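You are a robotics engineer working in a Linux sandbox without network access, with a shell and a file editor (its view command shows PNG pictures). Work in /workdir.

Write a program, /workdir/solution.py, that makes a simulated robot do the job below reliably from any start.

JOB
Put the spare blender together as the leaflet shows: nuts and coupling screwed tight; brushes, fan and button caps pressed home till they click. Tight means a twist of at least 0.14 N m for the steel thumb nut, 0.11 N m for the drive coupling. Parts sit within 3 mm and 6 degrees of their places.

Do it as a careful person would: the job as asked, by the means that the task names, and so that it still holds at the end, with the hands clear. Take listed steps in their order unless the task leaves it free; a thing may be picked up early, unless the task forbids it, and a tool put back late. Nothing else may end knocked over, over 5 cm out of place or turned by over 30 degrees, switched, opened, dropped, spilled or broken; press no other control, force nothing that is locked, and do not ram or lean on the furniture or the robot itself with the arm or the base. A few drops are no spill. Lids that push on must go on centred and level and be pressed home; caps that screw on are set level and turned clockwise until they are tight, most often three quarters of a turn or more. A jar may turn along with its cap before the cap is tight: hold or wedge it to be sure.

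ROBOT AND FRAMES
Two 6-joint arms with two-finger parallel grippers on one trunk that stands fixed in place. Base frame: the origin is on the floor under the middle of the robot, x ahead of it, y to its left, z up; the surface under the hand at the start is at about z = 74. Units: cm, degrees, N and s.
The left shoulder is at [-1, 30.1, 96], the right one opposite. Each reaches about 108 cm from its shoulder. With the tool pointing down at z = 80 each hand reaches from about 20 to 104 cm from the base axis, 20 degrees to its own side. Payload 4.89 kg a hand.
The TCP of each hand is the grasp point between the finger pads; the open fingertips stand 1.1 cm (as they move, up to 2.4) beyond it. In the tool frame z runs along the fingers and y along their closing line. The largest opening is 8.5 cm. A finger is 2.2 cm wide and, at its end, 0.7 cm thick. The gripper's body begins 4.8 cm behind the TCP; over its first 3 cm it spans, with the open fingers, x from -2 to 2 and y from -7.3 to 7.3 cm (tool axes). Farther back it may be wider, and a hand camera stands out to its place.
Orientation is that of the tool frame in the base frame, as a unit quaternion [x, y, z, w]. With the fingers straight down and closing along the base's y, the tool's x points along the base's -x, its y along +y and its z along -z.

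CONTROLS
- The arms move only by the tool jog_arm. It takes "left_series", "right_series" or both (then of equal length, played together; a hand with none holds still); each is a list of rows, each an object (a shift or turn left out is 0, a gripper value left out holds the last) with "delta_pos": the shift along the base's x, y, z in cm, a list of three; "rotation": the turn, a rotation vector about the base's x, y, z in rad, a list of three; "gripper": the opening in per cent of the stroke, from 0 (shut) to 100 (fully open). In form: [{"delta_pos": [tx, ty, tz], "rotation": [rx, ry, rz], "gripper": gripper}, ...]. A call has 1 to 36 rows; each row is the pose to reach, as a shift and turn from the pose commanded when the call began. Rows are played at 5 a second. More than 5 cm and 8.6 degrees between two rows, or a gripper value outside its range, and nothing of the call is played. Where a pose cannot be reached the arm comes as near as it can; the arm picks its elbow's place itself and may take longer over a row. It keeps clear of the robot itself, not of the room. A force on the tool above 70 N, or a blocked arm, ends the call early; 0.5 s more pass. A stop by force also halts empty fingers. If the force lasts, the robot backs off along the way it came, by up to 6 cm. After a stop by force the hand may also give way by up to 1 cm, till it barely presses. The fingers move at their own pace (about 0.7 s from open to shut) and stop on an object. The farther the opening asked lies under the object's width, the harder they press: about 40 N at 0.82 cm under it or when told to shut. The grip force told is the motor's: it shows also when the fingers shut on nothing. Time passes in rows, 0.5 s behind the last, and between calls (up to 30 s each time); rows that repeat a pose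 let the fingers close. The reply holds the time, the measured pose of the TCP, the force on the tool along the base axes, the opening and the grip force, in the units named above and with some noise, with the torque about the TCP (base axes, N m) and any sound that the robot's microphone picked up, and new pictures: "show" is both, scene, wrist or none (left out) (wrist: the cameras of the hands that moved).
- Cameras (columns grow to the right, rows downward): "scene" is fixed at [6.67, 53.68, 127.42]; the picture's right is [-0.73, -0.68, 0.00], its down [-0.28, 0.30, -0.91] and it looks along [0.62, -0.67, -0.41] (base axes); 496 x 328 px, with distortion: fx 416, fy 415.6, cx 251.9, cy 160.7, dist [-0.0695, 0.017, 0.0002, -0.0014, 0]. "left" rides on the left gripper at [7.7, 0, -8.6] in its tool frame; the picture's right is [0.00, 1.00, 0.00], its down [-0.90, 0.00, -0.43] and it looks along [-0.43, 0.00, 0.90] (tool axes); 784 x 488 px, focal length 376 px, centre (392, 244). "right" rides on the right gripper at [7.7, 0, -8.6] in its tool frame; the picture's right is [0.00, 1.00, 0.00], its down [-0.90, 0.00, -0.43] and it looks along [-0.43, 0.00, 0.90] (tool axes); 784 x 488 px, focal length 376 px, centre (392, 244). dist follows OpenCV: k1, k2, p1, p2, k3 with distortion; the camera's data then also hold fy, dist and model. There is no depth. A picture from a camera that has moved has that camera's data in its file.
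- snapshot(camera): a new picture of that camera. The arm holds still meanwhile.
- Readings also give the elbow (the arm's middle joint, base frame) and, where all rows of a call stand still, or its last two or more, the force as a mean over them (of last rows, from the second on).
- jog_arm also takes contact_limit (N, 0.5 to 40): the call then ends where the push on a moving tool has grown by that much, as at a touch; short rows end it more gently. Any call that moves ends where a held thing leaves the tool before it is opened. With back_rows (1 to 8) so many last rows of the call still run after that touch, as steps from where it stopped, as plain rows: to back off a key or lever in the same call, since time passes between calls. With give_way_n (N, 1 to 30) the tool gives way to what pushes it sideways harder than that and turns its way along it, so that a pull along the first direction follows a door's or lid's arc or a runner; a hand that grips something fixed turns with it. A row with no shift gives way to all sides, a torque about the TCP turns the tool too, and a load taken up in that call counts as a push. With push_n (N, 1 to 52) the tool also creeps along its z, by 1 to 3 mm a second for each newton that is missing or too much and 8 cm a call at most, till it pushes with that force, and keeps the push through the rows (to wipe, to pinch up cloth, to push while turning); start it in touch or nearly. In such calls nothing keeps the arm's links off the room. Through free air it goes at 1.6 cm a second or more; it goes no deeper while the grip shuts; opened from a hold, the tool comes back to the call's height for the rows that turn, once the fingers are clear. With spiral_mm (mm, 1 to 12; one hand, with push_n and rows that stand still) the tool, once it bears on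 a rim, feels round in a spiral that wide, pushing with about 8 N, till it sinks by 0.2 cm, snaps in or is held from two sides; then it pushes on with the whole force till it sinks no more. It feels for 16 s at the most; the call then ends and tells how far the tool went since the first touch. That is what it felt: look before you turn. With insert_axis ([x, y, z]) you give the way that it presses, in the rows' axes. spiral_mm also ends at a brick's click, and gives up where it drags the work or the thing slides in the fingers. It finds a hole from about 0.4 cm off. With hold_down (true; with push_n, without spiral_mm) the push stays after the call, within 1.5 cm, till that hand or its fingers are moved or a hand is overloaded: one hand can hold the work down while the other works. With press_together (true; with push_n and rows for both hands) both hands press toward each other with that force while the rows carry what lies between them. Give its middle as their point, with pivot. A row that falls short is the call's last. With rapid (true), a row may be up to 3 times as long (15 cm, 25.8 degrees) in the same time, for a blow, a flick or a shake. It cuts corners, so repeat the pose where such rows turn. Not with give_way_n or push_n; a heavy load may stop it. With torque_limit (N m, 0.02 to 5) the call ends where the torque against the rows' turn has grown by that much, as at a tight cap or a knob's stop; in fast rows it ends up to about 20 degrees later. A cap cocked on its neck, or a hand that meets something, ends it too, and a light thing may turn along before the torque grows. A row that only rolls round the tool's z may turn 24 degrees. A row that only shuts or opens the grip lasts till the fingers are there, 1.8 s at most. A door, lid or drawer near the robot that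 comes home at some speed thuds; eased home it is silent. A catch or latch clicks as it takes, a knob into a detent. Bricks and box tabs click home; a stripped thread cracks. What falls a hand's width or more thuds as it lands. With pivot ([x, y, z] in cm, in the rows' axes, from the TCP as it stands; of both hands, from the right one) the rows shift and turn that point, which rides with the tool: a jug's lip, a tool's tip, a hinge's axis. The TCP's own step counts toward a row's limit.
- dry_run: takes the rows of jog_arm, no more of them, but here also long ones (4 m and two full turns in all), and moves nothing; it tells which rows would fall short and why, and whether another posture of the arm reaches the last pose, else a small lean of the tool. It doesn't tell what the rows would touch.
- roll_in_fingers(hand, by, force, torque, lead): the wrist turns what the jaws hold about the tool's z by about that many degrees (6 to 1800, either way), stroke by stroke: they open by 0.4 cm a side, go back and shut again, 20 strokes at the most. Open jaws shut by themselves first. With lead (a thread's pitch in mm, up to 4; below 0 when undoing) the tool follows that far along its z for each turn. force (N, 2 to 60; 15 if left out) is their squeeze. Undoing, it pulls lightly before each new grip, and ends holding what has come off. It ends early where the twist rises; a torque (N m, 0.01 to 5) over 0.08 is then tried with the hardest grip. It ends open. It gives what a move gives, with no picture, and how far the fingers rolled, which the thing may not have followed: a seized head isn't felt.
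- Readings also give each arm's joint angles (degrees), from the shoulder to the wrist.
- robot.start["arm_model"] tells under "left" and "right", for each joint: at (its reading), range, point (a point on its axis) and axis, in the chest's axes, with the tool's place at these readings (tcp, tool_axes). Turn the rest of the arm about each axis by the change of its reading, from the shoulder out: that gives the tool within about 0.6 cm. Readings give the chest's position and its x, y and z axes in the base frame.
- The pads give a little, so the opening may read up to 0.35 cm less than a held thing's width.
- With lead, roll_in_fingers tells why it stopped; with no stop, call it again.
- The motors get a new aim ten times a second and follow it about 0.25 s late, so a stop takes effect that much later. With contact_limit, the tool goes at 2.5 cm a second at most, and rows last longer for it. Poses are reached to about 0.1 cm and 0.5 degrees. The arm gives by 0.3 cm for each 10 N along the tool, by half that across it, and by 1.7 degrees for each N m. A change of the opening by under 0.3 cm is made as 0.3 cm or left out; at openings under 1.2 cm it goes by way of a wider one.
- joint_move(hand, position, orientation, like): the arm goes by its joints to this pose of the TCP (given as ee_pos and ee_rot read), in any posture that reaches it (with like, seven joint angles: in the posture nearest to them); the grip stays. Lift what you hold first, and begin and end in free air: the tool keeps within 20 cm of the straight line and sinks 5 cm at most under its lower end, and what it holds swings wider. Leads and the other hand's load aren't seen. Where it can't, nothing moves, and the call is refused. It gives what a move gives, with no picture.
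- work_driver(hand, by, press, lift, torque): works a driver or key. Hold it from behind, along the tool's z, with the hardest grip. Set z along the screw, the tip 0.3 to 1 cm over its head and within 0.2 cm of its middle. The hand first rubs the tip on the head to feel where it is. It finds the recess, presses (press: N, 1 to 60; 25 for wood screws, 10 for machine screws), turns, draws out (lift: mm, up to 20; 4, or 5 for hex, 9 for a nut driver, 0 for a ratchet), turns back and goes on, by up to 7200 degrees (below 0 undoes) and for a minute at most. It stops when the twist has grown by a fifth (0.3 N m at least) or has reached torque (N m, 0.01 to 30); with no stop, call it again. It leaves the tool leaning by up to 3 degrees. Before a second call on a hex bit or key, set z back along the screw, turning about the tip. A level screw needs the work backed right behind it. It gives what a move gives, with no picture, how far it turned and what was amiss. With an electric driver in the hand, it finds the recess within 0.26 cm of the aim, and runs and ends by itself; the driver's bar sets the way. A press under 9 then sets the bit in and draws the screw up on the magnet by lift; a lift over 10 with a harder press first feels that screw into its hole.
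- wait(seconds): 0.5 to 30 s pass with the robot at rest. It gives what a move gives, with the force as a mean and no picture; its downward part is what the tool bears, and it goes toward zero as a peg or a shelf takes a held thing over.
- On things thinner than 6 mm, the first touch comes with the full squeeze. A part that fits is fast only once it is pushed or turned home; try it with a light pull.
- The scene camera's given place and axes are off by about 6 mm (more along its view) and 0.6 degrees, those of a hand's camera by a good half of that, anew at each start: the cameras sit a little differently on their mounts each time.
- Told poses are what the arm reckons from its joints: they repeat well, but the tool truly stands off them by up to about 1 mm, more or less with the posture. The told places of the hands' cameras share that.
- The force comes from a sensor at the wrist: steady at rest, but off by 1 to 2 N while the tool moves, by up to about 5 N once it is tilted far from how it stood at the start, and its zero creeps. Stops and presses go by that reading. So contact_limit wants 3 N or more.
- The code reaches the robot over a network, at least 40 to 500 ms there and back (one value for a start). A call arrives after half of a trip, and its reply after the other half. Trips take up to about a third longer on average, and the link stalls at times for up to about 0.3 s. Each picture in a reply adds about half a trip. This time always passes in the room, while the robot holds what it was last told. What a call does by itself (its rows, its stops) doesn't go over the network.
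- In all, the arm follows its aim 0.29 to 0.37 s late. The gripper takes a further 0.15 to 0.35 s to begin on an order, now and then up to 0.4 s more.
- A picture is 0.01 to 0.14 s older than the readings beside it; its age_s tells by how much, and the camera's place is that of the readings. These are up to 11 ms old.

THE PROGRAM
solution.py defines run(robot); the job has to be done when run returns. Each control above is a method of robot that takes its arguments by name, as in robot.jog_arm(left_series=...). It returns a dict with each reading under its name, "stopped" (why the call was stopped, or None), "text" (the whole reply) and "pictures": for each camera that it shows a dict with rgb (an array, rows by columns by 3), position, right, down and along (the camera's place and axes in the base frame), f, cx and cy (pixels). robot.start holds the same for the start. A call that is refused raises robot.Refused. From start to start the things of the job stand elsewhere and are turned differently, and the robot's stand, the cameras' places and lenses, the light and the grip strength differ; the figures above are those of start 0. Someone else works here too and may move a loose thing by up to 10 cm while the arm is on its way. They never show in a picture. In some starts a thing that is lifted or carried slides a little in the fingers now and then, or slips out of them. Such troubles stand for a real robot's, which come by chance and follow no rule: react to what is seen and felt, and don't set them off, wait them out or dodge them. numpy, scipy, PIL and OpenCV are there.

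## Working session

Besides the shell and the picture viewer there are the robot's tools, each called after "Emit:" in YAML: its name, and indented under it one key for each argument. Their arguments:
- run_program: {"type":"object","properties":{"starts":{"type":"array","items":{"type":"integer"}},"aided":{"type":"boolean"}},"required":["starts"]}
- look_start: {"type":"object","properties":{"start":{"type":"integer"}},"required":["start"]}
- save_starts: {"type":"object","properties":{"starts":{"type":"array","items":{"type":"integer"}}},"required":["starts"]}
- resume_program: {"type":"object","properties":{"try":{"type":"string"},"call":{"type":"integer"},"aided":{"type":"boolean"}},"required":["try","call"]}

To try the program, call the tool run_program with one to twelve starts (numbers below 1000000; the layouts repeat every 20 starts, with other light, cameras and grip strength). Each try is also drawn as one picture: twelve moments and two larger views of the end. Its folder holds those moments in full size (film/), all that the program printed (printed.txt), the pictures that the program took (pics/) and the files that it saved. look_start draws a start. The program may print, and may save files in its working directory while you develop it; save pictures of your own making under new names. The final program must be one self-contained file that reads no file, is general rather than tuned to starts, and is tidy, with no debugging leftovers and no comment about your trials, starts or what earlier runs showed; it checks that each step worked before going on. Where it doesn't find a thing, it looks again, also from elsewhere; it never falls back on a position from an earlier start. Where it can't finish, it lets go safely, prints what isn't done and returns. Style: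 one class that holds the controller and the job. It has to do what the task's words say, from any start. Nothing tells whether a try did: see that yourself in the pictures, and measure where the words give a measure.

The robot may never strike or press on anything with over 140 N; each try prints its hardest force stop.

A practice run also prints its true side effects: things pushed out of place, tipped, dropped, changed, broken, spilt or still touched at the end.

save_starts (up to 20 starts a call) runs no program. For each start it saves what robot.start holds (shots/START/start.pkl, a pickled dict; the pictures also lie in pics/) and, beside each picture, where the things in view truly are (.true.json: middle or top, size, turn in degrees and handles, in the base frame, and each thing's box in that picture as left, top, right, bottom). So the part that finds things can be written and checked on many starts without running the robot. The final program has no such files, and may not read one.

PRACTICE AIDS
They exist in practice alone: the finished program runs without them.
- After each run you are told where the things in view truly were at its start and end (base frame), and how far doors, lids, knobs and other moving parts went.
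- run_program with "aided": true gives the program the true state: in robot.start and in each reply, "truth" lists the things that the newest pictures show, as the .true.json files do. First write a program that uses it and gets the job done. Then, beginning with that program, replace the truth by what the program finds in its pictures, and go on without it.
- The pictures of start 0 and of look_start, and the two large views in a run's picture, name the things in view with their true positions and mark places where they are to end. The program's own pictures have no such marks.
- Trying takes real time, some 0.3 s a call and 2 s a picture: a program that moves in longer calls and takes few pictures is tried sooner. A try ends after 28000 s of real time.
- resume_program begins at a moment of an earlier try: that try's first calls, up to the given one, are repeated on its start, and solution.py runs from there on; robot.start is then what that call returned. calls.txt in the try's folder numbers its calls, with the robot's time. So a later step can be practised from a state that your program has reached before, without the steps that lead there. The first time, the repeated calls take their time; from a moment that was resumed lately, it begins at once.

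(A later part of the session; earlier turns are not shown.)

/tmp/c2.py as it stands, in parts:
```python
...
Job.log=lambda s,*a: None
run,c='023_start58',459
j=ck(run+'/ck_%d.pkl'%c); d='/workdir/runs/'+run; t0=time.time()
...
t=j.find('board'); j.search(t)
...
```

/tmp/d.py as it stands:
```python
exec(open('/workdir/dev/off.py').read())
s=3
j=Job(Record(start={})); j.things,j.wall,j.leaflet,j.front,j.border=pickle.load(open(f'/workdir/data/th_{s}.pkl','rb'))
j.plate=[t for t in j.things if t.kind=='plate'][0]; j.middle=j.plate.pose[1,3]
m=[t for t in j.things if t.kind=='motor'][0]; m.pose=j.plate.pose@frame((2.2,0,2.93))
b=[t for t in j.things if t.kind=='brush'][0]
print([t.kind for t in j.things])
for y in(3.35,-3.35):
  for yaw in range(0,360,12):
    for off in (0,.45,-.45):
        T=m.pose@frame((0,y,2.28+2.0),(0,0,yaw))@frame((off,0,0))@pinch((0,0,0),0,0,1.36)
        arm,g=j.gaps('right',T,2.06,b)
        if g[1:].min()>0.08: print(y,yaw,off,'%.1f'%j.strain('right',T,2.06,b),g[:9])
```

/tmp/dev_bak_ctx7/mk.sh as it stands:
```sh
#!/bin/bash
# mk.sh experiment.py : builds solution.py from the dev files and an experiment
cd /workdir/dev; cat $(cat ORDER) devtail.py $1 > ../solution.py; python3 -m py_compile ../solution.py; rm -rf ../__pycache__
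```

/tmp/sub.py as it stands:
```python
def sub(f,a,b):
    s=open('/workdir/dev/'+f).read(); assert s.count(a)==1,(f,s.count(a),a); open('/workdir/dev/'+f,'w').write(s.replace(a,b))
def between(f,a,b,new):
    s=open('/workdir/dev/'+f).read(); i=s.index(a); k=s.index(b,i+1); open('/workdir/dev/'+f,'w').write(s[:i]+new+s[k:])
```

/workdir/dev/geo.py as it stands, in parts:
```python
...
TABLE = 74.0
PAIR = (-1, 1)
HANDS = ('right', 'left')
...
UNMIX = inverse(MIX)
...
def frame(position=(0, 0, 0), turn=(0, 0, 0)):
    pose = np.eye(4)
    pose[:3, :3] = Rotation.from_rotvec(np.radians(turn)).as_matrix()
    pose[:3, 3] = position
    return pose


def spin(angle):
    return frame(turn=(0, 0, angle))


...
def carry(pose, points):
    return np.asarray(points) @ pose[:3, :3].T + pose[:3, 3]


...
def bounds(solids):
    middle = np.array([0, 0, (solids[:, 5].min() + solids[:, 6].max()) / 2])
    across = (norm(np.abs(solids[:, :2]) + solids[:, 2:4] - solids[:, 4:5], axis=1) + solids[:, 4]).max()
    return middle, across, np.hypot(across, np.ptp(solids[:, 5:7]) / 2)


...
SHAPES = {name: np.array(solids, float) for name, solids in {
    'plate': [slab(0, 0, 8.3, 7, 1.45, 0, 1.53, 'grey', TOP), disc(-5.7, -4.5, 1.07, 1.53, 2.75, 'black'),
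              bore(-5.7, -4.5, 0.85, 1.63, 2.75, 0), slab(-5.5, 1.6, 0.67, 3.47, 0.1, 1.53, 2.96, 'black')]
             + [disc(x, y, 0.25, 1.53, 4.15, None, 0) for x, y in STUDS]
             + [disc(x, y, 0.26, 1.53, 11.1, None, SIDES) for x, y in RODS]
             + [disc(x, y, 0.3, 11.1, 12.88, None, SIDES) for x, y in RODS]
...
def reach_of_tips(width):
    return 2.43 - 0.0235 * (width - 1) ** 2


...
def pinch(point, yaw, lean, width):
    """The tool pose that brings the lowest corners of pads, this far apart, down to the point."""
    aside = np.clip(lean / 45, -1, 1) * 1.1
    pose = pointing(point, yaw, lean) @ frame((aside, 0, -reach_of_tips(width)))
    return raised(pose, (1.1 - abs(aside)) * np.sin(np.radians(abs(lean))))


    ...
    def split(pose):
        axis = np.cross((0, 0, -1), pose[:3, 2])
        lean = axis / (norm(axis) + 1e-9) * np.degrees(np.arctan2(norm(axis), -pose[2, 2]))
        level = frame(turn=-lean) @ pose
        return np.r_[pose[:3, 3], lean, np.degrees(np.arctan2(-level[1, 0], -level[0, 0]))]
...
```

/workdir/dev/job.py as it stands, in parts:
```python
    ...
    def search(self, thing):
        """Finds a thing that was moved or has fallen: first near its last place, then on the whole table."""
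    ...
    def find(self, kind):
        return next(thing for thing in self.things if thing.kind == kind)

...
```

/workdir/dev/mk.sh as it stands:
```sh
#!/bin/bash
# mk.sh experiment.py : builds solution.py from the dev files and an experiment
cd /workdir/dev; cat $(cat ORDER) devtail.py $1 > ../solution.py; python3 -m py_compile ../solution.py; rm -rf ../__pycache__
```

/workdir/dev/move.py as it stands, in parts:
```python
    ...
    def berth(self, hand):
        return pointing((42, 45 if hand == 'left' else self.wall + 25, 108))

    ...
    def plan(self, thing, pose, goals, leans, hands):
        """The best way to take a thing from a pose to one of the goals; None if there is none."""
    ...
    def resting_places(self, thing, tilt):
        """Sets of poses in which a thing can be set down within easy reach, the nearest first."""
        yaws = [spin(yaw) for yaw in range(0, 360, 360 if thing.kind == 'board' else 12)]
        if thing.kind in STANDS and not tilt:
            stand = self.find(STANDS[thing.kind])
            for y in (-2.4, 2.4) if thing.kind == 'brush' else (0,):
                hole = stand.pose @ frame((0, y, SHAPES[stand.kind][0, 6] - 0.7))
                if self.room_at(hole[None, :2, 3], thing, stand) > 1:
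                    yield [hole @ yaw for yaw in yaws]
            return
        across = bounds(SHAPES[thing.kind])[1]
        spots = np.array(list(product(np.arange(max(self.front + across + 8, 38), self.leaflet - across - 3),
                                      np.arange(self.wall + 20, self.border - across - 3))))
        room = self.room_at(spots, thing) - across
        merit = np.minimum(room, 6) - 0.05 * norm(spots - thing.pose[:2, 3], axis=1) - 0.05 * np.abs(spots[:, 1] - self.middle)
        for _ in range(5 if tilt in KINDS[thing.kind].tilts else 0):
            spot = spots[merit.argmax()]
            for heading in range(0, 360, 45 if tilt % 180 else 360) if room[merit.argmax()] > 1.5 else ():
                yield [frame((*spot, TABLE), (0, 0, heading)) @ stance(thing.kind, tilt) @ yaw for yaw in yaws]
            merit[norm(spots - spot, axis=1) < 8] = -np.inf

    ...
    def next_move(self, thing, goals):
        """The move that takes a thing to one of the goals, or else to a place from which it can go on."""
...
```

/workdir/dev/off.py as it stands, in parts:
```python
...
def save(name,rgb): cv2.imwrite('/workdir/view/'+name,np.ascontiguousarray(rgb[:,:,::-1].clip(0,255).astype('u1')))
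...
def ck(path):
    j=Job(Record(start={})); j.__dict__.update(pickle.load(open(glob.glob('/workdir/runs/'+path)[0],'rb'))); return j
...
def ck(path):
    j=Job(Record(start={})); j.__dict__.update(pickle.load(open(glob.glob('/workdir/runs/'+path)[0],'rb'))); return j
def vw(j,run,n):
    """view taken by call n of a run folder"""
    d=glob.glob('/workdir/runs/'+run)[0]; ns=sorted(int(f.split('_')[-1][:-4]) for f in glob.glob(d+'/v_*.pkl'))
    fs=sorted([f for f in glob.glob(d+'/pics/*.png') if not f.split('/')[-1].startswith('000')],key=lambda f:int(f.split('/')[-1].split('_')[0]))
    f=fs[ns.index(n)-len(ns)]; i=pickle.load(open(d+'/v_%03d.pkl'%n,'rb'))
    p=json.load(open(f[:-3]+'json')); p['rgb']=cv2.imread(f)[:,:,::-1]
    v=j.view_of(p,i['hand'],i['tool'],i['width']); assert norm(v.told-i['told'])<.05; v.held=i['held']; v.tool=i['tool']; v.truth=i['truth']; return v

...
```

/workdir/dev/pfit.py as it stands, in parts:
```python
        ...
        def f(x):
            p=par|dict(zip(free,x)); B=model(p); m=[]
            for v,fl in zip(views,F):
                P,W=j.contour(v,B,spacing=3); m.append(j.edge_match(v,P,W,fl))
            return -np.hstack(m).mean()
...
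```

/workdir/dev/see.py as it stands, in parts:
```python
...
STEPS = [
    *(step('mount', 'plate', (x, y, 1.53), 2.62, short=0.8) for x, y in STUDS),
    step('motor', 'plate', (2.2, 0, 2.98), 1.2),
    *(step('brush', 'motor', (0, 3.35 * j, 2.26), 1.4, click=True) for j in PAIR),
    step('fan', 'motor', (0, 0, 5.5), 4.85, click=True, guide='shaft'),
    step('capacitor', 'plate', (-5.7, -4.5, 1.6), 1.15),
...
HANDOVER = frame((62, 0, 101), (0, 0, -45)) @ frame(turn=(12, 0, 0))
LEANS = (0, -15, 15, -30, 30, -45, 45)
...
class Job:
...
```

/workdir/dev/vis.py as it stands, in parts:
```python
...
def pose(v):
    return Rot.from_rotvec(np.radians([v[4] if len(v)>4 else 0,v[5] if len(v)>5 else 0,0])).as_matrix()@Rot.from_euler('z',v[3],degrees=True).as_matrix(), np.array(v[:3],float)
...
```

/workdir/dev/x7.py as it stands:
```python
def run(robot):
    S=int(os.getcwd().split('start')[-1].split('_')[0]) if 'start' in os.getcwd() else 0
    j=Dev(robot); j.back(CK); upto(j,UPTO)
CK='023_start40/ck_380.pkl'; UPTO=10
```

Emit:
resume_program:
  try: "023_start40"
  call: 380
  aided: true

```text
start 40: the program ran to its end; ended at 685 s after 8 calls; force stops 0; side effects: none; picture: runs/025_start40/film.png
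truly, at the start (base frame, cm): rubber mount middle [52.2, 6.1, 74.7], turned 128.0 degrees; rubber mount middle [60.0, -18.1, 74.7], turned -147.0 degrees; rubber mount middle [91.3, -19.2, 74.7], turned -19.0 degrees; rubber mount middle [82.5, -3.2, 74.7], turned -116.0 degrees; blender motor middle [84.3, -40.6, 79.2], turned -168.0 degrees; circuit board middle [89.3, -12.0, 77.0], turned -90.0 degrees; capacitor middle [78.7, -6.6, 75.6], turned 156.0 degrees; blender housing middle [86.8, 10.1, 78.6], turned -99.0 degrees; blender deck middle [89.7, -54.8, 75.1], turned -85.0 degrees; shaft seal middle [59.3, -6.1, 74.4], turned 162.0 degrees; carbon brush middle [52.4, -18.1, 74.7], turned -53.0 degrees; carbon brush middle [55.0, -10.7, 74.7], turned -79.0 degrees; cooling fan middle [88.4, -26.6, 74.7], turned -127.0 degrees; steel thumb nut middle [74.9, -51.2, 75.0], turned 3.0 degrees; steel thumb nut middle [83.4, -11.5, 75.0], turned -159.0 degrees; drive coupling middle [51.4, -43.6, 75.0], turned 12.0 degrees
truly, at the end (base frame, cm): rubber mount middle [73.5, -19.3, 76.3], turned 43.0 degrees; rubber mount middle [73.5, -24.7, 76.3], turned -108.0 degrees; rubber mount middle [78.9, -24.7, 76.3], turned -158.0 degrees; blender motor middle [76.3, -21.9, 82.1], turned -90.0 degrees; circuit board middle [87.1, -12.1, 74.9], turned -87.0 degrees; capacitor middle [68.3, -26.5, 77.2], turned 168.0 degrees; blender housing middle [86.8, 10.1, 78.6], turned -99.0 degrees; blender deck middle [89.7, -54.8, 75.1], turned -85.0 degrees; shaft seal middle [59.3, -6.1, 74.4], turned 162.0 degrees; carbon brush middle [76.3, -18.6, 80.7], turned 58.0 degrees; carbon brush middle [76.3, -25.3, 80.7], turned -164.0 degrees; cooling fan middle [76.3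, -21.9, 83.3], turned -66.0 degrees; steel thumb nut middle [74.9, -51.2, 75.0], turned 3.0 degrees; steel thumb nut middle [83.3, -11.5, 75.0], turned -158.0 degrees; drive coupling middle [51.4, -43.6, 75.0], turned 12.0 degrees; green button cap middle [71.2, -34.3, 74.6], turned 123.0 degrees
FAILED at 9 RuntimeError('the board could not be put in')
```

```bash
cd /workdir; cut -c1-230 runs/025_start40/log.txt | head -14; sed -i "s/'023_start58',459/'023_start40',380/; /^for tilt in (270/,\$d" /tmp/c2.py; cat >> /tmp/c2.py <<'EOF'
print(t.pose); save('a.png',np.vstack([np.hstack([v.mixed@UNMIX for v in vs[k:k+2]]) for k in (0,2)]))
EOF
python3 /tmp/c2.py | awk 'NR==1 || NR%2==0' | cut -c1-400
```

```text
== checkpoint 380 t 672.5 cpu 1
#### step 9 board
== checkpoint 380 t 672.5 cpu 1
stances board [(0.85, 0.87, 0.83, 0, -177), (0.85, 0.87, 0.84, 0, 2), (0.71, 0.57, 0.82, 0, -86), (0.71, 0.55, 0.82, 0, 96), (0.61, 0.66, 0.75, 0, -177), (0.61, 0.65, 0.74, 0, 2)]
stances board [(0.52, 0.54, 0.72, 0, -86), (0.85, 0.87, 0.84, 0, 2), (0.85, 0.86, 0.84, 0, -177), (0.73, 0.6, 0.84, 0, 93), (0.71, 0.53, 0.84, 0, -84), (0.61, 0.66, 0.75, 0, -177)]
stances board [(0.16, 0.3, 0.54, 1, -50), (0.2, 0.42, 0.67, -1, 128), (0.12, 0.27, 0.47, 1, -84), (0.11, 0.24, 0.45, -1, 97)]
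search board False None [(np.float64(0.85), array([ 87.04, -12.16,  75.52]), np.float64(-0.0)), (np.float64(0.85), array([ 87.06, -12.14,  75.46]), np.float64(0.0)), (np.float64(0.2), array([ 88.28, -12.22,  76.89]), np.float64(-1
   TRUTH [([87.1, -12.1, 74.9], 96, -87.0)]
!!!! no hand can get at the board #388 t 685
!!!! no hand can get at the board #388 t 685
!!!! no hand can get at the board #388 t 685
!!!! no hand can get at the board #388 t 685
!!!! no hand can get at the board #388 t 685
!!!! no hand can get at the board #388 t 685
[('board', array([ 89.8, -12. ,  75.9])), ('holder', array([ 90. , -12. ,  73.9])), ('mount', array([ 78.9, -19.3,  75.6])), ('nut', array([ 83.3, -11.5,  74. ]))]
right [ 86.88 -12.15  76.75] [ 0.13 -0.   -0.99] 7.0 0.16 8 (56, 9, -2)
right [ 86.88 -12.15  76.75] [ 0.13 -0.   -0.99] inf 0.16 8 (56, -171, -2)
right [ 85.73 -12.2   76.82] [ 0.38  0.01 -0.92] 1.7 0.85 8 (72, 9, -4)
right [ 87.96 -12.1   77.12] [-0.13 -0.01 -0.99] inf 0.24 8 (26, -171, 1)
right [ 87.96 -12.1   77.12] [-0.13 -0.01 -0.99] 6.3 0.24 8 (26, 9, 1)
right [ 85.73 -12.2   76.82] [ 0.38  0.01 -0.92] inf 0.85 8 (72, -171, -4)
right [ 85.56 -12.21  76.88] [ 0.61  0.02 -0.79] 3.8 0.85 5 (81, 9, -7)
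right [ 88.11 -12.1   77.22] [-0.38 -0.02 -0.92] inf 0.0 0 None
right [ 88.11 -12.1   77.22] [-0.38 -0.02 -0.92] inf 0.0 0 None
right [ 85.56 -12.21  76.88] [ 0.61  0.02 -0.79] inf 0.85 5 (81, -171, -7)
right [ 85.33 -12.22  76.78] [ 0.79  0.03 -0.61] inf -0.5 5 (84, 7, -10)
right [ 88.35 -12.09  77.19] [-0.61 -0.03 -0.79] inf 0.0 0 None
right [ 88.35 -12.09  77.19] [-0.61 -0.03 -0.79] inf 0.0 0 None
right [ 85.33 -12.22  76.78] [ 0.79  0.03 -0.61] inf -0.5 5 (84, -173, -10)
left [ 86.88 -12.15  76.75] [ 0.13 -0.   -0.99] inf 0.0 0 None
left [ 86.88 -12.15  76.75] [ 0.13 -0.   -0.99] inf 0.0 0 None
left [ 85.73 -12.2   76.82] [ 0.38  0.01 -0.92] 5.2 0.85 8 (32, 30, -11)
left [ 87.96 -12.1   77.12] [-0.13 -0.01 -0.99] inf 0.0 0 None
left [ 87.96 -12.1   77.12] [-0.13 -0.01 -0.99] inf 0.0 0 None
left [ 85.73 -12.2   76.82] [ 0.38  0.01 -0.92] 5.3 0.85 8 (32, -150, -11)
left [ 85.56 -12.21  76.88] [ 0.61  0.02 -0.79] 5.8 0.97 2 (45, 28, -19)
left [ 88.11 -12.1   77.22] [-0.38 -0.02 -0.92] inf 0.0 0 None
left [ 88.11 -12.1   77.22] [-0.38 -0.02 -0.92] inf 0.0 0 None
left [ 85.56 -12.21  76.88] [ 0.61  0.02 -0.79] 5.8 0.97 2 (45, -152, -19)
left [ 85.33 -12.22  76.78] [ 0.79  0.03 -0.61] inf -0.5 5 (49, 24, -27)
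left [ 88.35 -12.09  77.19] [-0.61 -0.03 -0.79] inf 0.0 0 None
left [ 88.35 -12.09  77.19] [-0.61 -0.03 -0.79] inf 0.0 0 None
left [ 85.33 -12.22  76.78] [ 0.79  0.03 -0.61] inf -0.5 5 (49, -156, -27)
[[ -0.13  -0.04  -0.99  89.76]
 [  0.99  -0.01  -0.13  75.88]
```

View /workdir/view/a.png

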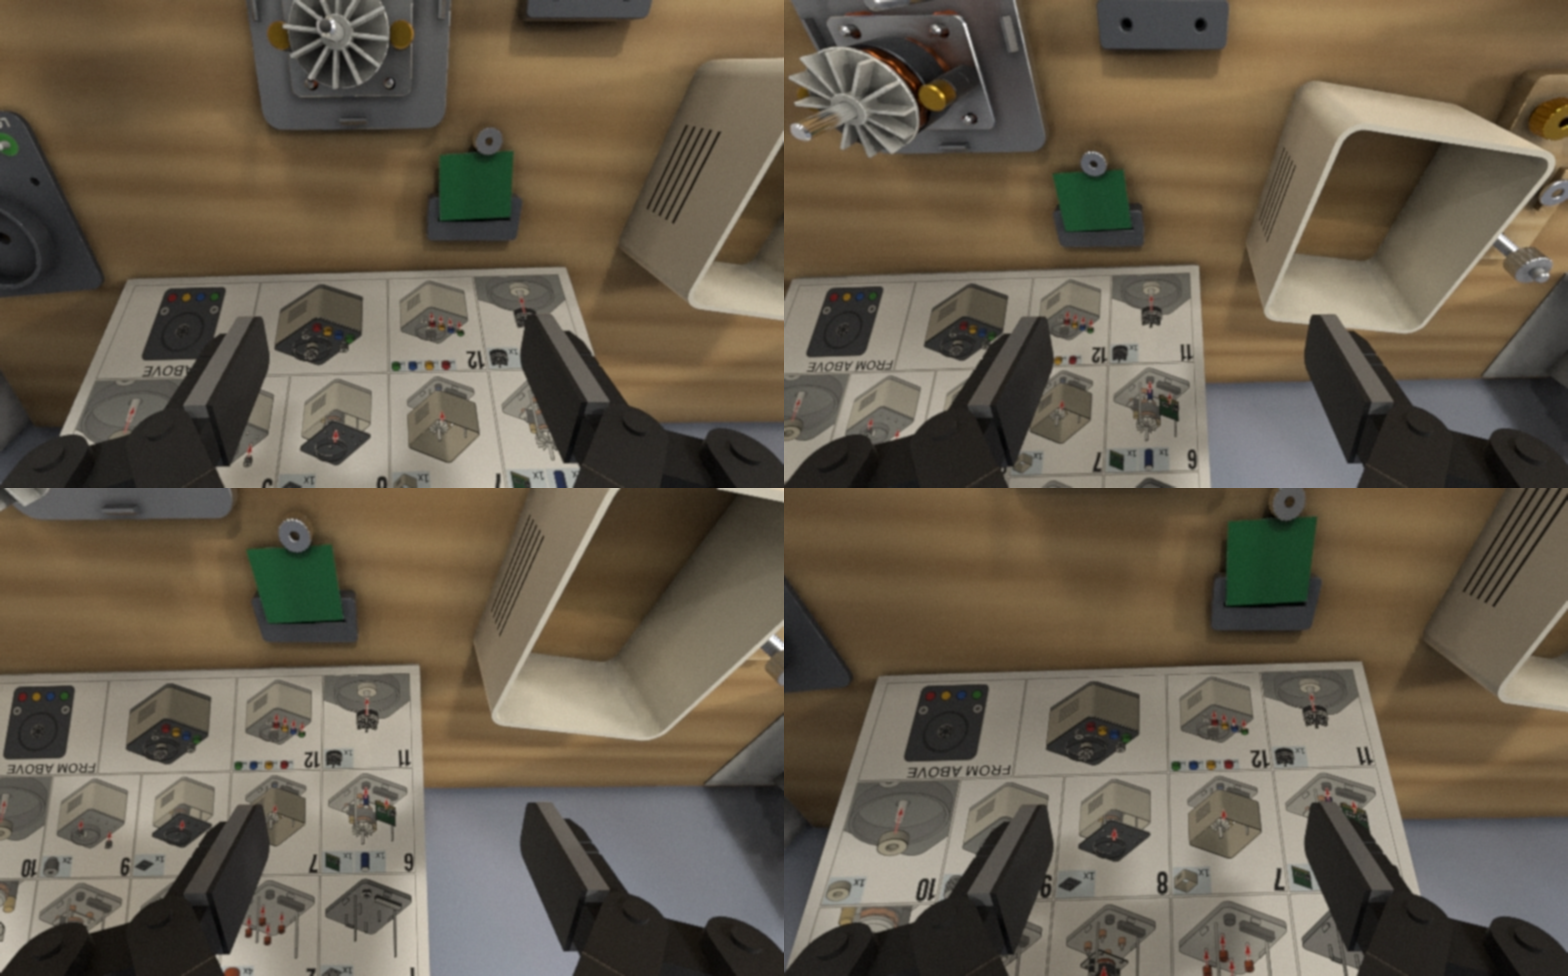

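```bash
cd /workdir; sed -i "/^for hand in HANDS/,\$d" /tmp/c2.py; cat >> /tmp/c2.py <<'EOF'
print(j.berth('right')[:3,3], j.front,j.leaflet,j.wall,j.border)
for p in list(j.resting_places(t,270))[::2]:
    a=j.plan(t,p[0],p,(0,),['left']); b=j.plan(t,t.pose,p,LEANS,HANDS)
    print(carry(p[0],(0,0,2.75)),a and a.strain,b and b.strain)
EOF
python3 /tmp/c2.py
```

```text
[('board', array([ 89.8, -12. ,  75.9])), ('holder', array([ 90. , -12. ,  73.9])), ('mount', array([ 78.9, -19.3,  75.6])), ('nut', array([ 83.3, -11.5,  74. ]))]
[ 42.   -38.25 108.  ] 35.25 97.0 -63.25 20.516486339719265
[ 90.25 -32.25  75.1 ] None 1.6331720024490322
[ 90.25 -32.25  75.1 ] None 2.4631838337016476
[ 90.25 -32.25  75.1 ] None None
[ 90.25 -32.25  75.1 ] None 1.8864554132920548
[ 90.25 -24.25  75.1 ] None 7.463844925425453
[ 90.25 -24.25  75.1 ] None 1.889533493416774
[ 90.25 -24.25  75.1 ] None None
[ 90.25 -24.25  75.1 ] None 2.0095087552334583
[ 56.25 -22.25  75.1 ] None 1.4790632796366574
[ 56.25 -22.25  75.1 ] None 1.5406228989315713
[ 56.25 -22.25  75.1 ] None None
[ 56.25 -22.25  75.1 ] None 1.5366893270791593
[ 48.25 -22.25  75.1 ] None 1.4748817960972314
[ 48.25 -22.25  75.1 ] None 1.533312780805904
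[ 48.25 -22.25  75.1 ] None None
[ 48.25 -22.25  75.1 ] None 1.5323886660714037
[ 84.25 -38.25  75.1 ] None 1.8489045940198765
[ 84.25 -38.25  75.1 ] None 5.832885463215013
[ 84.25 -38.25  75.1 ] None None
[ 84.25 -38.25  75.1 ] None 1.6558793110826624
```

```bash
cd /workdir; cat > /tmp/e7.py <<'EOF'
exec(open('/tmp/sub.py').read())
sub('move.py',"""        merit = np.minimum(room, 6) - 0.05 * norm(spots - thing.pose[:2, 3], axis=1) - 0.05 * np.abs(spots[:, 1] - self.middle)
""","""        remote = (3 * norm(spots - HANDOVER[:2, 3], axis=1) if thing.kind == 'board'
                  else norm(spots - thing.pose[:2, 3], axis=1) + np.abs(spots[:, 1] - self.middle))
        merit = np.minimum(room, 6) - 0.05 * remote
""")
EOF
python3 /tmp/e7.py; python3 /tmp/c2.py; dev/mk.sh x7.py
```

```text
[('board', array([ 89.8, -12. ,  75.9])), ('holder', array([ 90. , -12. ,  73.9])), ('mount', array([ 78.9, -19.3,  75.6])), ('nut', array([ 83.3, -11.5,  74. ]))]
[ 42.   -38.25 108.  ] 35.25 97.0 -63.25 20.516486339719265
[62.25  3.75 75.1 ] 6.102403282194764 1.5080682820175353
[62.25  3.75 75.1 ] 6.1169505496900785 1.5195497788427286
[62.25  3.75 75.1 ] 6.102403282194765 2.3126038264995046
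[62.25  3.75 75.1 ] 6.1169505496900785 1.6796023537838103
[54.25  3.75 75.1 ] 6.062575947016946 1.4924317743868858
[54.25  3.75 75.1 ] 6.075065798418211 1.499038571634938
[54.25  3.75 75.1 ] 6.062575947016946 1.7457711139475227
[54.25  3.75 75.1 ] 6.075065798418211 1.6415130118730115
[58.25 10.75 75.1 ] 6.060982325031242 1.5178746417549382
[58.25 10.75 75.1 ] 6.123982382548806 1.5205704974713763
[58.25 10.75 75.1 ] 6.060982325031242 1.8126855345321893
[58.25 10.75 75.1 ] 6.123982382548807 5.769995534487957
[66.25 10.75 75.1 ] 6.10207207336634 1.5490802712167873
[66.25 10.75 75.1 ] 6.1676334181012 1.559389807756107
[66.25 10.75 75.1 ] 6.102072073366344 5.896689532609717
[66.25 10.75 75.1 ] 6.167633418101202 5.799908263586999
[49.25 -3.25 75.1 ] 6.067992407692541 1.4792276351317672
[49.25 -3.25 75.1 ] 6.0750867432806945 1.4893791552717368
[49.25 -3.25 75.1 ] 6.067992407692541 1.7266576663668207
[49.25 -3.25 75.1 ] 6.0750867432806945 1.596162376334386
```

Emit:
resume_program:
  try: "023_start40"
  call: 380
  aided: true

```text
start 40: the program ran to its end; ended at 749 s after 39 calls; force stops 0; side effects: none; picture: runs/026_start40/film.png
truly, at the start (base frame, cm): rubber mount middle [52.2, 6.1, 74.7], turned 128.0 degrees; rubber mount middle [60.0, -18.1, 74.7], turned -147.0 degrees; rubber mount middle [91.3, -19.2, 74.7], turned -19.0 degrees; rubber mount middle [82.5, -3.2, 74.7], turned -116.0 degrees; blender motor middle [84.3, -40.6, 79.2], turned -168.0 degrees; circuit board middle [89.3, -12.0, 77.0], turned -90.0 degrees; capacitor middle [78.7, -6.6, 75.6], turned 156.0 degrees; blender housing middle [86.8, 10.1, 78.6], turned -99.0 degrees; blender deck middle [89.7, -54.8, 75.1], turned -85.0 degrees; shaft seal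 middle [59.3, -6.1, 74.4], turned 162.0 degrees; carbon brush middle [52.4, -18.1, 74.7], turned -53.0 degrees; carbon brush middle [55.0, -10.7, 74.7], turned -79.0 degrees; cooling fan middle [88.4, -26.6, 74.7], turned -127.0 degrees; steel thumb nut middle [74.9, -51.2, 75.0], turned 3.0 degrees; steel thumb nut middle [83.4, -11.5, 75.0], turned -159.0 degrees; drive coupling middle [51.4, -43.6, 75.0], turned 12.0 degrees
truly, at the end (base frame, cm): rubber mount middle [73.5, -24.7, 76.3], turned -108.0 degrees; blender motor middle [76.3, -21.9, 82.1], turned -90.0 degrees; circuit board middle [62.4, 3.6, 74.4], turned -90.0 degrees; capacitor middle [68.3, -26.5, 77.2], turned 168.0 degrees; blender housing middle [86.8, 10.1, 78.6], turned -99.0 degrees; blender deck middle [89.7, -54.8, 75.1], turned -85.0 degrees; shaft seal middle [59.3, -6.1, 74.4], turned 162.0 degrees; carbon brush middle [76.3, -25.3, 80.7], turned -164.0 degrees; cooling fan middle [76.3, -21.9, 83.3], turned -66.0 degrees; steel thumb nut middle [74.9, -51.2, 75.0], turned 3.0 degrees; steel thumb nut middle [83.3, -11.5, 75.0], turned -158.0 degrees; drive coupling middle [51.4, -43.6, 75.0], turned 12.0 degrees; green button cap middle [71.2, -34.3, 74.6], turned 123.0 degrees; blue button cap middle [66.1, -11.2, 74.6], turned 16.0 degrees; yellow button cap middle [63.2, -56.0, 74.6], turned -88.0 degrees; red button cap middle [54.4, -36.0, 74.6], turned 166.0 degrees
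FAILED at 9 RuntimeError('the board could not be put in')
```

```bash
cd /workdir; cut -c1-230 runs/026_start40/log.txt | sed -n 8,40p; python3 - <<'EOF'
import cv2,glob,numpy as np
fs=sorted(glob.glob('/workdir/runs/026_start40/*_seen.jpg'))[-2:]
im=[cv2.resize(cv2.imread(f),(784,488),interpolation=cv2.INTER_AREA) for f in fs]
cv2.imwrite('/workdir/view/a.png',np.hstack(im[:2]))
EOF
```

```text
   TRUTH [([87.1, -12.1, 74.9], 96, -87.0)]
plan board right 1.58 relay [65.    3.75 75.1 ] tool z [ 0.37  0.02 -0.93] x [-0.97 -0.   -0.26] #388 t 685
seen board [ 89.74 -12.11  75.85] [-0.04 -0.07  0.07] [0.52 0.17 0.1 ] match 0.86 paint 0.84 spread [0.11 0.47 0.46]
stances board [(0.79, 0.86, 0.86, 0, -177), (0.7, 0.6, 0.83, 0, 93), (0.7, 0.59, 0.84, 0, -86), (0.65, 0.82, 0.86, 0, 2), (0.54, 0.61, 0.75, 0, -177), (0.51, 0.58, 0.74, 0, 2)]
seen board [ 89.75 -12.    75.75] [-0.04  0.04 -0.03] [0.42 0.03 0.1 ] match 0.86 paint 0.86 spread [0.09 0.07 0.1 ]
   grip #407 p [ 0.01 -0.06 -0.01] F [-0.7 -1.2  1.8] T [0.13, -0.07, 0.03] w 6.01 g 41.0
held 1 board [-0.01  0.   -0.01] [-0.07 -0.52 -0.26] match 0.63 53
held 4 board [ 0.02 -0.   -0.03] [-0.   -0.19 -0.09] match 0.64 53
   lifted #409 p [-0.01 -0.01  2.54] F [-1.  -1.1  0.7] T [0.15, -0.11, 0.04] w 6.01 g 40.8
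   #411 jog_arm stopped in row 8: touch
   down #411 p [0.08 0.07 0.12] F [-0.2 -0.6  1.7] T [0.09, 0.0, 0.03] w 6.01 g 41.5
   down #412 p [0.08 0.09 0.12] F [ 0.2 -0.6  8.7] T [0.12, -0.18, 0.01] w 6.01 g 41.9
plan board left 6.10 relay [65.    3.75 75.1 ] tool z [ 0.  0. -1.] x [-1.  0. -0.] #414 t 733
seen board [65.07  3.31 74.83] [ 0.06 -0.44 -0.27] [0.04 0.01 0.02] match 0.93 paint 0.63 spread [0.1  0.23 0.52]
stances board [(0.82, 0.93, 0.65, 0, 179), (0.6, 0.73, 0.57, 0, 179), (0.59, 0.72, 0.58, 0, 0), (0.52, 0.62, 0.63, 0, -90), (0.52, 0.93, 0.65, 0, 0), (0.41, 0.61, 0.63, 0, 89)]
seen board [65.06  3.38 74.81] [ 0.06 -0.37 -0.29] [-0.26 -0.09  0.02] match 0.93 paint 0.65 spread [0.07 0.08 0.16]
!!!! no hand can get at the board #419 t 748
!!!! no hand can get at the board #419 t 748
!!!! no hand can get at the board #419 t 748
!!!! no hand can get at the board #419 t 748
!!!! no hand can get at the board #419 t 748
!!!! no hand can get at the board #419 t 748
!!!! no hand can get at the board #419 t 748
!!!! no hand can get at the board #419 t 748
Traceback (most recent call last):
  File "solution.py", line 1638, in upto
    j.complete(STEPS[j.k]); j.k+=1
    ~~~~~~~~~~^^^^^^^^^^^^
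  File "solution.py", line 1628, in complete
    s.k=[x is step for x in STEPS].index(True); s.keep(); say('#### step',s.k,step.kind); return super().complete(step)
                                                                                                 ~~~~~~~~~~~~~~~~^^^^^^
  File "solution.py", line 1563, in complete
    raise RuntimeError(f'the {step.kind} could not be put in')
```

View /workdir/view/a.png

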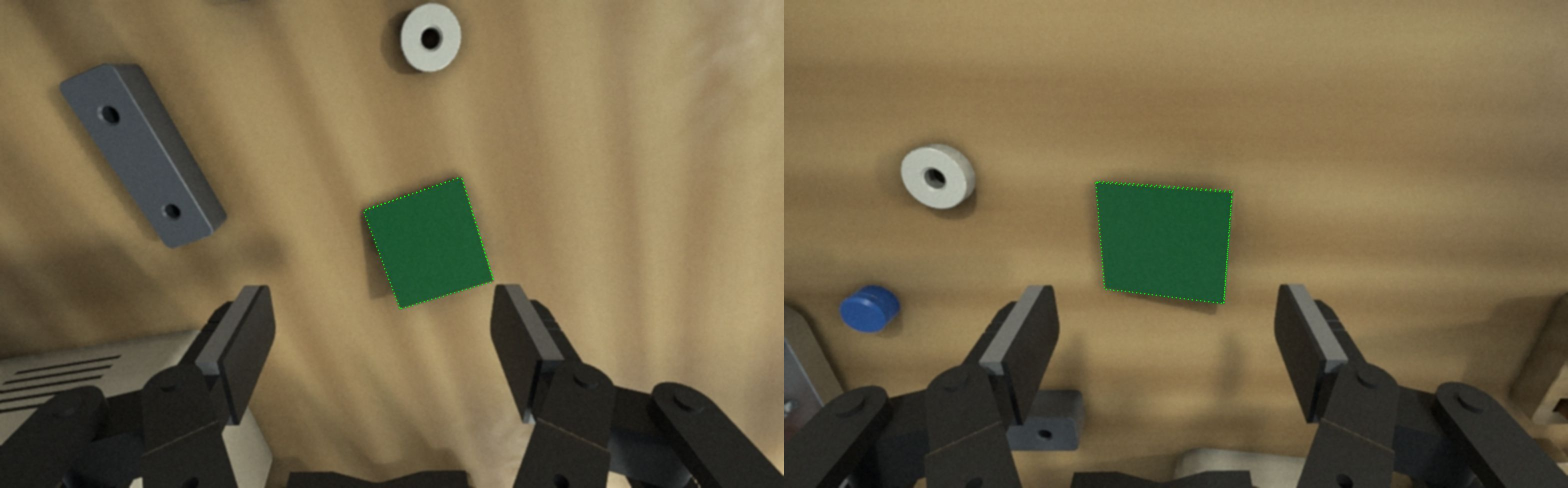

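```bash
cd /workdir; cat > /tmp/e8.py <<'EOF'
exec(open('/tmp/sub.py').read())
between('move.py','        """Ways to take the lying board by','            if back < 0.65','''        """Ways to take the lying board by its side edges, with the pads as level as may be and no lower than the table."""
        face = pose @ frame(bounds(SHAPES['board'])[0], (0, 90 * np.sign(pose[2, 0]), 0))
        slant = np.clip(np.arctan2(face[2, 1], face[2, 2]), -0.28, 0.28)
        face, width, found = face @ frame(turn=(-np.degrees(slant), 0, 0)), 6 * np.cos(slant) + 0.2 * np.sin(abs(slant)), []
        for lean, half, along in product(leans, (0, 180), (1.0, 1.8)):
            tool = face @ spin(half) @ pinch((np.sign(lean) * along, 0, -0.6 - 3 * np.sin(abs(slant))), 0, lean, width)
            pads = carry(tool, [(1.1 * i, (width / 2 + 0.7) * j, reach_of_tips(width)) for i in PAIR for j in PAIR])
            back = max(0, TABLE - 0.03 - pads[:, 2].min()) / max(face[2, 2], 0.1)
''')
EOF
python3 /tmp/e8.py; ls runs/026_start40/ck*; sed -i "s#CK=.*#CK='026_start40/ck_'; UPTO=10#" dev/x7.py; wc -l runs/026_start40/calls.txt; tail -3 runs/026_start40/calls.txt
```

```text
runs/026_start40/ck_380.pkl
419 runs/026_start40/calls.txt
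417 744.3 s snapshot
418 748.5 s jog_arm
419 748.6 s snapshot
```

```bash
cd /workdir; sed -i "s#CK=.*#CK='023_start40/ck_380.pkl'; UPTO=10#" dev/x7.py; dev/mk.sh x7.py
```

```text
(no output)
```

Emit:
resume_program:
  try: "023_start40"
  call: 380
  aided: true

```text
start 40: the program ran to its end; ended at 875 s after 100 calls; force stops 0; side effects: none; picture: runs/027_start40/film.png
truly, at the start (base frame, cm): rubber mount middle [52.2, 6.1, 74.7], turned 128.0 degrees; rubber mount middle [60.0, -18.1, 74.7], turned -147.0 degrees; rubber mount middle [91.3, -19.2, 74.7], turned -19.0 degrees; rubber mount middle [82.5, -3.2, 74.7], turned -116.0 degrees; blender motor middle [84.3, -40.6, 79.2], turned -168.0 degrees; circuit board middle [89.3, -12.0, 77.0], turned -90.0 degrees; capacitor middle [78.7, -6.6, 75.6], turned 156.0 degrees; blender housing middle [86.8, 10.1, 78.6], turned -99.0 degrees; blender deck middle [89.7, -54.8, 75.1], turned -85.0 degrees; shaft seal middle [59.3, -6.1, 74.4], turned 162.0 degrees; carbon brush middle [52.4, -18.1, 74.7], turned -53.0 degrees; carbon brush middle [55.0, -10.7, 74.7], turned -79.0 degrees; cooling fan middle [88.4, -26.6, 74.7], turned -127.0 degrees; steel thumb nut middle [74.9, -51.2, 75.0], turned 3.0 degrees; steel thumb nut middle [83.4, -11.5, 75.0], turned -159.0 degrees; drive coupling middle [51.4, -43.6, 75.0], turned 12.0 degrees
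truly, at the end (base frame, cm): rubber mount middle [73.5, -24.7, 76.3], turned -108.0 degrees; blender motor middle [76.3, -21.9, 82.1], turned -90.0 degrees; circuit board middle [67.9, -20.4, 78.5], turned -90.0 degrees; capacitor middle [68.3, -26.5, 77.2], turned 168.0 degrees; blender housing middle [86.8, 10.1, 78.6], turned -99.0 degrees; blender deck middle [89.7, -54.8, 75.1], turned -85.0 degrees; shaft seal middle [59.3, -6.1, 74.4], turned 162.0 degrees; carbon brush middle [76.3, -18.6, 80.7], turned 58.0 degrees; steel thumb nut middle [74.9, -51.2, 75.0], turned 3.0 degrees; steel thumb nut middle [83.2, -11.5, 75.0], turned -157.0 degrees; drive coupling middle [51.4, -43.6, 75.0], turned 12.0 degrees; blue button cap middle [66.1, -11.2, 74.6], turned 16.0 degrees; yellow button cap middle [63.2, -56.0, 74.6], turned -88.0 degrees; red button cap middle [54.4, -36.0, 74.6], turned 166.0 degrees; oak stave middle [67.1, 40.3, 78.2], turned -90.0 degrees; oak stave middle [67.1, 35.8, 78.2], turned -90.0 degrees
done
```

```bash
cd /workdir; cut -c1-200 runs/027_start40/log.txt | sed -n 18,60p
```

```text
   LOST #405 p [ 84.93 -12.24  79.19] F [-1.1 -0.9  1.3] T [0.12, -0.12, 0.05] w 5.04 g 0.0
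!!!! the board is not in the fingers #405 t 716
plan board right 1.50 relay [65.    3.75 75.1 ] tool z [ 0.36  0.02 -0.93] x [-0.97  0.   -0.26] #407 t 720
seen board [ 89.37 -12.33  76.19] [-0.37 -0.32  0.45] [0.48 0.39 0.16] match 0.87 paint 0.85 spread [0.14 0.5  0.5 ]
stances board [(0.8, 0.84, 0.79, 0, -179), (0.75, 0.84, 0.79, 0, 0), (0.7, 0.63, 0.77, 0, 94), (0.55, 0.61, 0.68, 0, -179), (0.53, 0.59, 0.68, 0, 0), (0.49, 0.62, 0.77, 0, -85)]
seen board [ 89.38 -12.27  76.12] [-0.36 -0.26  0.38] [0.38 0.09 0.11] match 0.84 paint 0.79 spread [0.08 0.07 0.11]
plan board right 4.58 relay [65.    3.75 75.1 ] tool z [ 0.07  0.   -1.  ] x [-0.97  0.01  0.26] #411 t 730
seen board [ 89.35 -12.25  76.14] [-0.03  0.02  0.02] [-0.12 -0.14 -0.02] match 0.89 paint 0.71 spread [0.11 0.34 0.68]
stances board [(0.82, 0.88, 0.71, 0, -179), (0.82, 0.88, 0.71, 0, 0), (0.66, 0.5, 0.68, 0, -86), (0.66, 0.5, 0.68, 0, 94), (0.59, 0.66, 0.63, 0, 0), (0.58, 0.66, 0.62, 0, -179)]
seen board [ 89.34 -12.25  76.21] [-0.04  0.01  0.08] [-0.18  0.07 -0.02] match 0.88 paint 0.71 spread [0.07 0.07 0.16]
   grip #421 p [ 0.01 -0.    0.16] F [-0.2  0.5  3.7] T [0.17, 0.01, 0.01] w 6.01 g 40.8
held 1 board [ 0.07  0.05 -0.  ] [ 0.04 -0.09  0.64] match 0.71 109
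held 4 board [-0.06 -0.06  0.07] [ 0.06 -3.24  0.02] match 0.90 109
   lifted #423 p [-0.01  0.01  2.35] F [-0.7 -0.3  0.2] T [0.05, -0.11, 0.01] w 6.01 g 41.5
   #425 jog_arm stopped in row 8: touch
   down #425 p [-0.01 -0.02  0.27] F [0.2 0.4 1.2] T [-0.03, -0.01, 0.06] w 6.01 g 41.2
   #426 jog_arm stopped in row 3: touch
   down #426 p [-0.01 -0.02  0.27] F [0.5 0.2 1.2] T [-0.02, 0.04, 0.07] w 6.01 g 41.4
plan board left 6.10 relay [65.    3.75 75.1 ] tool z [ 0.  0. -1.] x [-1.  0. -0.] #428 t 763
seen board [64.95  3.18 74.88] [-0.05 -0.57 -0.22] [0.07 0.01 0.01] match 0.92 paint 0.65 spread [0.1  0.22 0.51]
stances board [(0.83, 0.93, 0.67, 0, 179), (0.61, 0.73, 0.59, 0, 179), (0.6, 0.72, 0.59, 0, 0), (0.52, 0.94, 0.67, 0, 0), (0.5, 0.6, 0.64, 0, -90), (0.39, 0.59, 0.64, 0, 89)]
seen board [64.93  3.25 74.78] [-0.07 -0.5  -0.32] [0.02 0.35 0.05] match 0.93 paint 0.67 spread [0.07 0.07 0.17]
plan board left 6.10 relay [64.93  3.25 74.78] tool z [ 0.02 -0.   -1.  ] x [-1.    0.   -0.02] #433 t 778
seen board [64.96  3.17 74.87] [ 0.04 -0.07  0.09] [-0.06  0.    0.01] match 0.93 paint 0.64 spread [0.1  0.24 0.5 ]
stances board [(0.83, 0.94, 0.66, 0, 179), (0.6, 0.73, 0.59, 0, 179), (0.6, 0.71, 0.59, 0, 0), (0.53, 0.94, 0.66, 0, 0), (0.52, 0.61, 0.64, 0, -90), (0.4, 0.59, 0.64, 0, 89)]
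seen board [64.95  3.24 74.81] [ 0.02 -0.    0.02] [-0.11  0.34  0.04] match 0.94 paint 0.66 spread [0.07 0.08 0.16]
   grip #445 p [-0.02 -0.01  0.11] F [-0.4  0.7  3.4] T [0.11, 0.1, 0.01] w 5.88 g 47.7
held 1 board [ 0.07 -0.07 -0.01] [0.59 0.1  0.59] match 0.88 118
held 4 board [-0.05 -0.03 -0.35] [-0.18 -8.2   1.12] match 0.75 114
   lifted #447 p [0.01 0.   2.42] F [ 0.4 -0.4 -0.5] T [0.06, 0.07, 0.0] w 5.88 g 48.5
seen board [ 61.89  -0.14 100.85] [-0.08 -0.11 -0.14] [-0.61 -0.09 -1.12] match 0.73 paint 0.43 spread [0.19 0.32 0.61]
stances board [(0.57, 0.7, 0.44, 1, -136), (0.36, 0.54, 0.38, -1, 45), (0.35, 0.44, 0.39, -1, 42), (0.32, 0.52, 0.4, 1, -135)]
seen board [ 61.86  -0.13 100.87] [-0.11 -0.1  -0.11] [0.34 0.51 0.28] match 0.70 paint 0.44 spread [0.09 0.1  0.18]
   grip #459 p [-0.01  0.03  0.  ] F [-0.7 -0.3  0.9] T [-0.01, -0.15, -0.01] w 0.21 g 42.3
held 1 board [ 0.02 -0.07 -0.  ] [-0.04  0.    0.02] match 0.83 151
held 4 board [ 0.   -0.    0.02] [-0.03  0.    0.02] match 0.82 151
   lifted #464 p [ 0.   -0.01  2.48] F [-0.7 -0.4  0.5] T [0.03, -0.1, 0.0] w 0.21 g 42.1
held 4 board [-0.    0.03 -0.14] [-0.08  0.    0.13] match 0.74 151
held 12 board [-0.43  0.03 -0.69] [-0.08  0.    0.12] match 0.72 122
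SLID [-0.    0.03 -0.17] [-0.04 -0.    0.11] False #466 t 850
group [-0.02  0.03 -0.02] [-0.02 -0.1   0.05] match 0.70 671
host plate [ 0.01  0.01 -0.    0.05 -0.04  0.04] match 0.79 262 spread [0.11 0.11 0.23]
== checkpoint 466 t 849.8 cpu 14
```

```bash
cd /workdir; grep -n "step 19" -B2 -A42 runs/023_start53/log.txt | cut -c1-190; ls runs/023_start53/ck_8*
```

```text
537-   TRUTH []
538-== checkpoint 823 t 2276.0 cpu 95
539:#### step 19 red
540-plan red right 12.20 direct [ 63.   -22.07  85.49] tool z [ 0.  0. -1.] x [-0.67  0.74  0.  ] #823 t 2276
541-seen red [ 51.03 -17.28  74.04] [ 0.05 -0.06  0.05] [ 0.01 -0.01 -0.  ] match 0.82 paint 0.72 spread [0.12 0.43 1.05]
542-seen red [ 51.03 -17.25  73.98] [ 0.05 -0.03 -0.01] [ 0.01 -0.02 -0.  ] match 0.86 paint 0.73 spread [0.11 0.09 0.29]
543-   grip #840 p [ 0.   -0.02  0.02] F [-0.9 -2.7 -0.3] T [0.38, -0.12, -0.02] w 2.08 g 45.5
544-held False red [ 0.03 -0.05  0.  ] [ 0.   -0.02  0.  ] match [0.73] 37
545-held True red [-0.   -0.    0.01] [ 0.   -0.02 -0.  ] match [0.74 0.74 0.14 0.25] 37
546-   lifted #842 p [0.   0.01 2.45] F [-2.  -2.6 -1. ] T [0.36, -0.25, -0.04] w 2.08 g 45.4
547-held True red [-0.  -0.   0.7] [-0.  0.  0.] match [-0.07  0.29  0.29  0.29] 39
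548-SLID [-0.    0.    0.69] [-0.    0.02  0.  ] #844 t 2319
549-group [-0.06 -0.03  0.06] [-0.12  0.26  0.13] match 0.75 829
550-host deck [-0.01 -0.02  0.04 -0.12 -0.21  0.07] match 0.77 365 spread [0.11 0.08 0.18]
551-== checkpoint 844 t 2318.7 cpu 97
552-   #847 jog_arm stopped in row 8: touch
553-   down #847 p [0.07 0.04 0.31] F [-1.1 -2.3  0.4] T [0.34, -0.15, -0.02] w 2.05 g 44.7
554-   #848 jog_arm stopped in row 4: touch
555-   down #848 p [0.07 0.04 0.31] F [-1.5 -2.1  0.5] T [0.32, -0.2, -0.01] w 2.05 g 44.2
556-   push 0 #849 p [0.09 0.05 0.3 ] F [-2.9 -2.6 10.6] T [0.3, -0.1, -0.01] w 2.05 g 44.1
557-   #850 jog_arm the right tool went since the first touch: [-0.22, 0.11, -0.81] | stopped in row 3: it sank and bears again, or is held from two sides
558-   spiral #850 p [-0.11  0.14 -0.5 ] F [-0.8 -1.8  0.6] T [0.27, -0.1, -0.02] w 2.05 g 44.1
559-   push 8 #851 p [-0.09  0.16 -0.5 ] F [-2.7 -2.2  8.8] T [0.26, -0.04, -0.01] w 2.05 g 44.1
560-   push 16 #852 p [-0.08  0.18 -0.5 ] F [-4.3 -2.8 15.2] T [0.32, 0.03, 0.0] w 2.05 g 44.1
561-   #857 jog_arm stopped in row 11: touch
562-   push 16 #858 p [-0.06  0.2  -0.17] F [-5.3 -3.4 15.7] T [0.38, -0.09, 0.03] w 0.0 g 37.2
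563-   push 26 #859 p [-0.04  0.21 -0.18] F [-7.2 -3.9 24.7] T [0.39, 0.01, 0.04] w 0.0 g 37.0
564-   push 36 #860 p [-0.02  0.23 -0.19] F [-9.3 -4.6 35.6] T [0.44, 0.11, 0.04] w 0.0 g 37.1
565-   push 46 #861 p [-0.01  0.25 -0.2 ] F [-10.   -3.6  46.4] T [0.57, 0.19, 0.04] w 0.0 g 37.7
566-   push 52 #862 p [-0.    0.25 -0.2 ] F [-11.2  -3.9  51. ] T [0.59, 0.21, 0.04] w 0.0 g 36.8
567-placed red [-0.15  0.09  0.49] [-0.12 -0.15 -0.  ] match [0.11 0.1  0.05] 105 paint 0.41
568-   TRUTH []
569-!!!! the red is not in its place #868 t 2369
570-== checkpoint 868 t 2368.8 cpu 97
571-search red False None []
572-   TRUTH []
573-search red False deck []
574-   TRUTH []
575-search red True None []
576-   TRUTH []
577-search red True deck []
578-   TRUTH []
579-search red True block []
580-   TRUTH []
581-!!!! the red is not to be seen #913 t 2442
runs/023_start53/ck_802.pkl
runs/023_start53/ck_823.pkl
runs/023_start53/ck_844.pkl
runs/023_start53/ck_868.pkl
```

```bash
cd /workdir; cat > /tmp/c3.py <<'EOF'
exec(open('/workdir/dev/off.py').read())
Job.log=lambda s,*a: print(*a)
Job.show=lambda *a: None
run,c='023_start53',868
j=ck(run+'/ck_%d.pkl'%c); d='/workdir/runs/'+run; t0=time.time()
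ns=sorted(int(f.split('_')[-1][:-4]) for f in glob.glob(d+'/v_*.pkl')); vs=[vw(j,run,n) for n in [n for n in ns if n>c][:4]]
j.look_around=lambda p: vs; j.travel=None
t=j.find('red'); j.search(t); print(t.pose, j.find('deck').pose@STEPS[19].seat[:,3])
goals=[j.find('deck').pose@STEPS[19].seat@spin(y) for y in range(0,360,12)]
p=j.next_move(t,goals); print(p and (p.hand,p.strain,p.goals is goals,(t.pose@inverse(p.hold))))
save('a.png',vs[1].mixed@UNMIX)
EOF
python3 /tmp/c3.py
```

```text
search red False None []
stances red [(0.77, 0.79, 0.81, 1, -172), (0.77, 0.81, 0.81, 1, -153), (0.63, 0.31, 0.74, 0, 149), (0.62, 0.3, 0.78, 0, 136), (0.6, 0.65, 0.81, -1, 27), (0.59, 0.33, 0.76, 0, 42)]
stances red [(0.59, 0.63, 0.81, -1, 2), (0.77, 0.81, 0.81, 1, -155), (0.64, 0.32, 0.68, 0, -101), (0.6, 0.65, 0.81, -1, 25), (0.59, 0.33, 0.8, 0, 15), (0.59, 0.34, 0.75, 0, 43)]
stances red [(0.5, 0.31, 0.78, 0, -66), (0.77, 0.82, 0.8, 1, 132), (0.65, 0.32, 0.69, 0, -101), (0.63, 0.33, 0.78, 0, -21), (0.63, 0.34, 0.79, 0, -28), (0.6, 0.28, 0.8, 0, -13)]
search red False deck [(np.float64(0.77), array([ 62.22, -21.02,  85.95]), np.float64(1.0)), (np.float64(0.77), array([ 62.22, -21.01,  85.95]), np.float64(1.0)), (np.float64(0.77), array([ 62.24, -21.03,  85.94]), np.float64(1.0))]
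[[  1.    -0.    -0.    62.22]
 [  0.     1.    -0.   -21.02]
 [  0.     0.     1.    85.36]
 [  0.     0.     0.     1.  ]] [ 62.92 -22.09  85.59   1.  ]
('right', np.float64(24.405503232135786), True, array([[ -0.31,  -0.95,   0.  ,  62.22],
       [ -0.95,   0.31,   0.  , -21.02],
       [ -0.  ,  -0.  ,  -1.  ,  88.02],
       [  0.  ,   0.  ,   0.  ,   1.  ]]))
```

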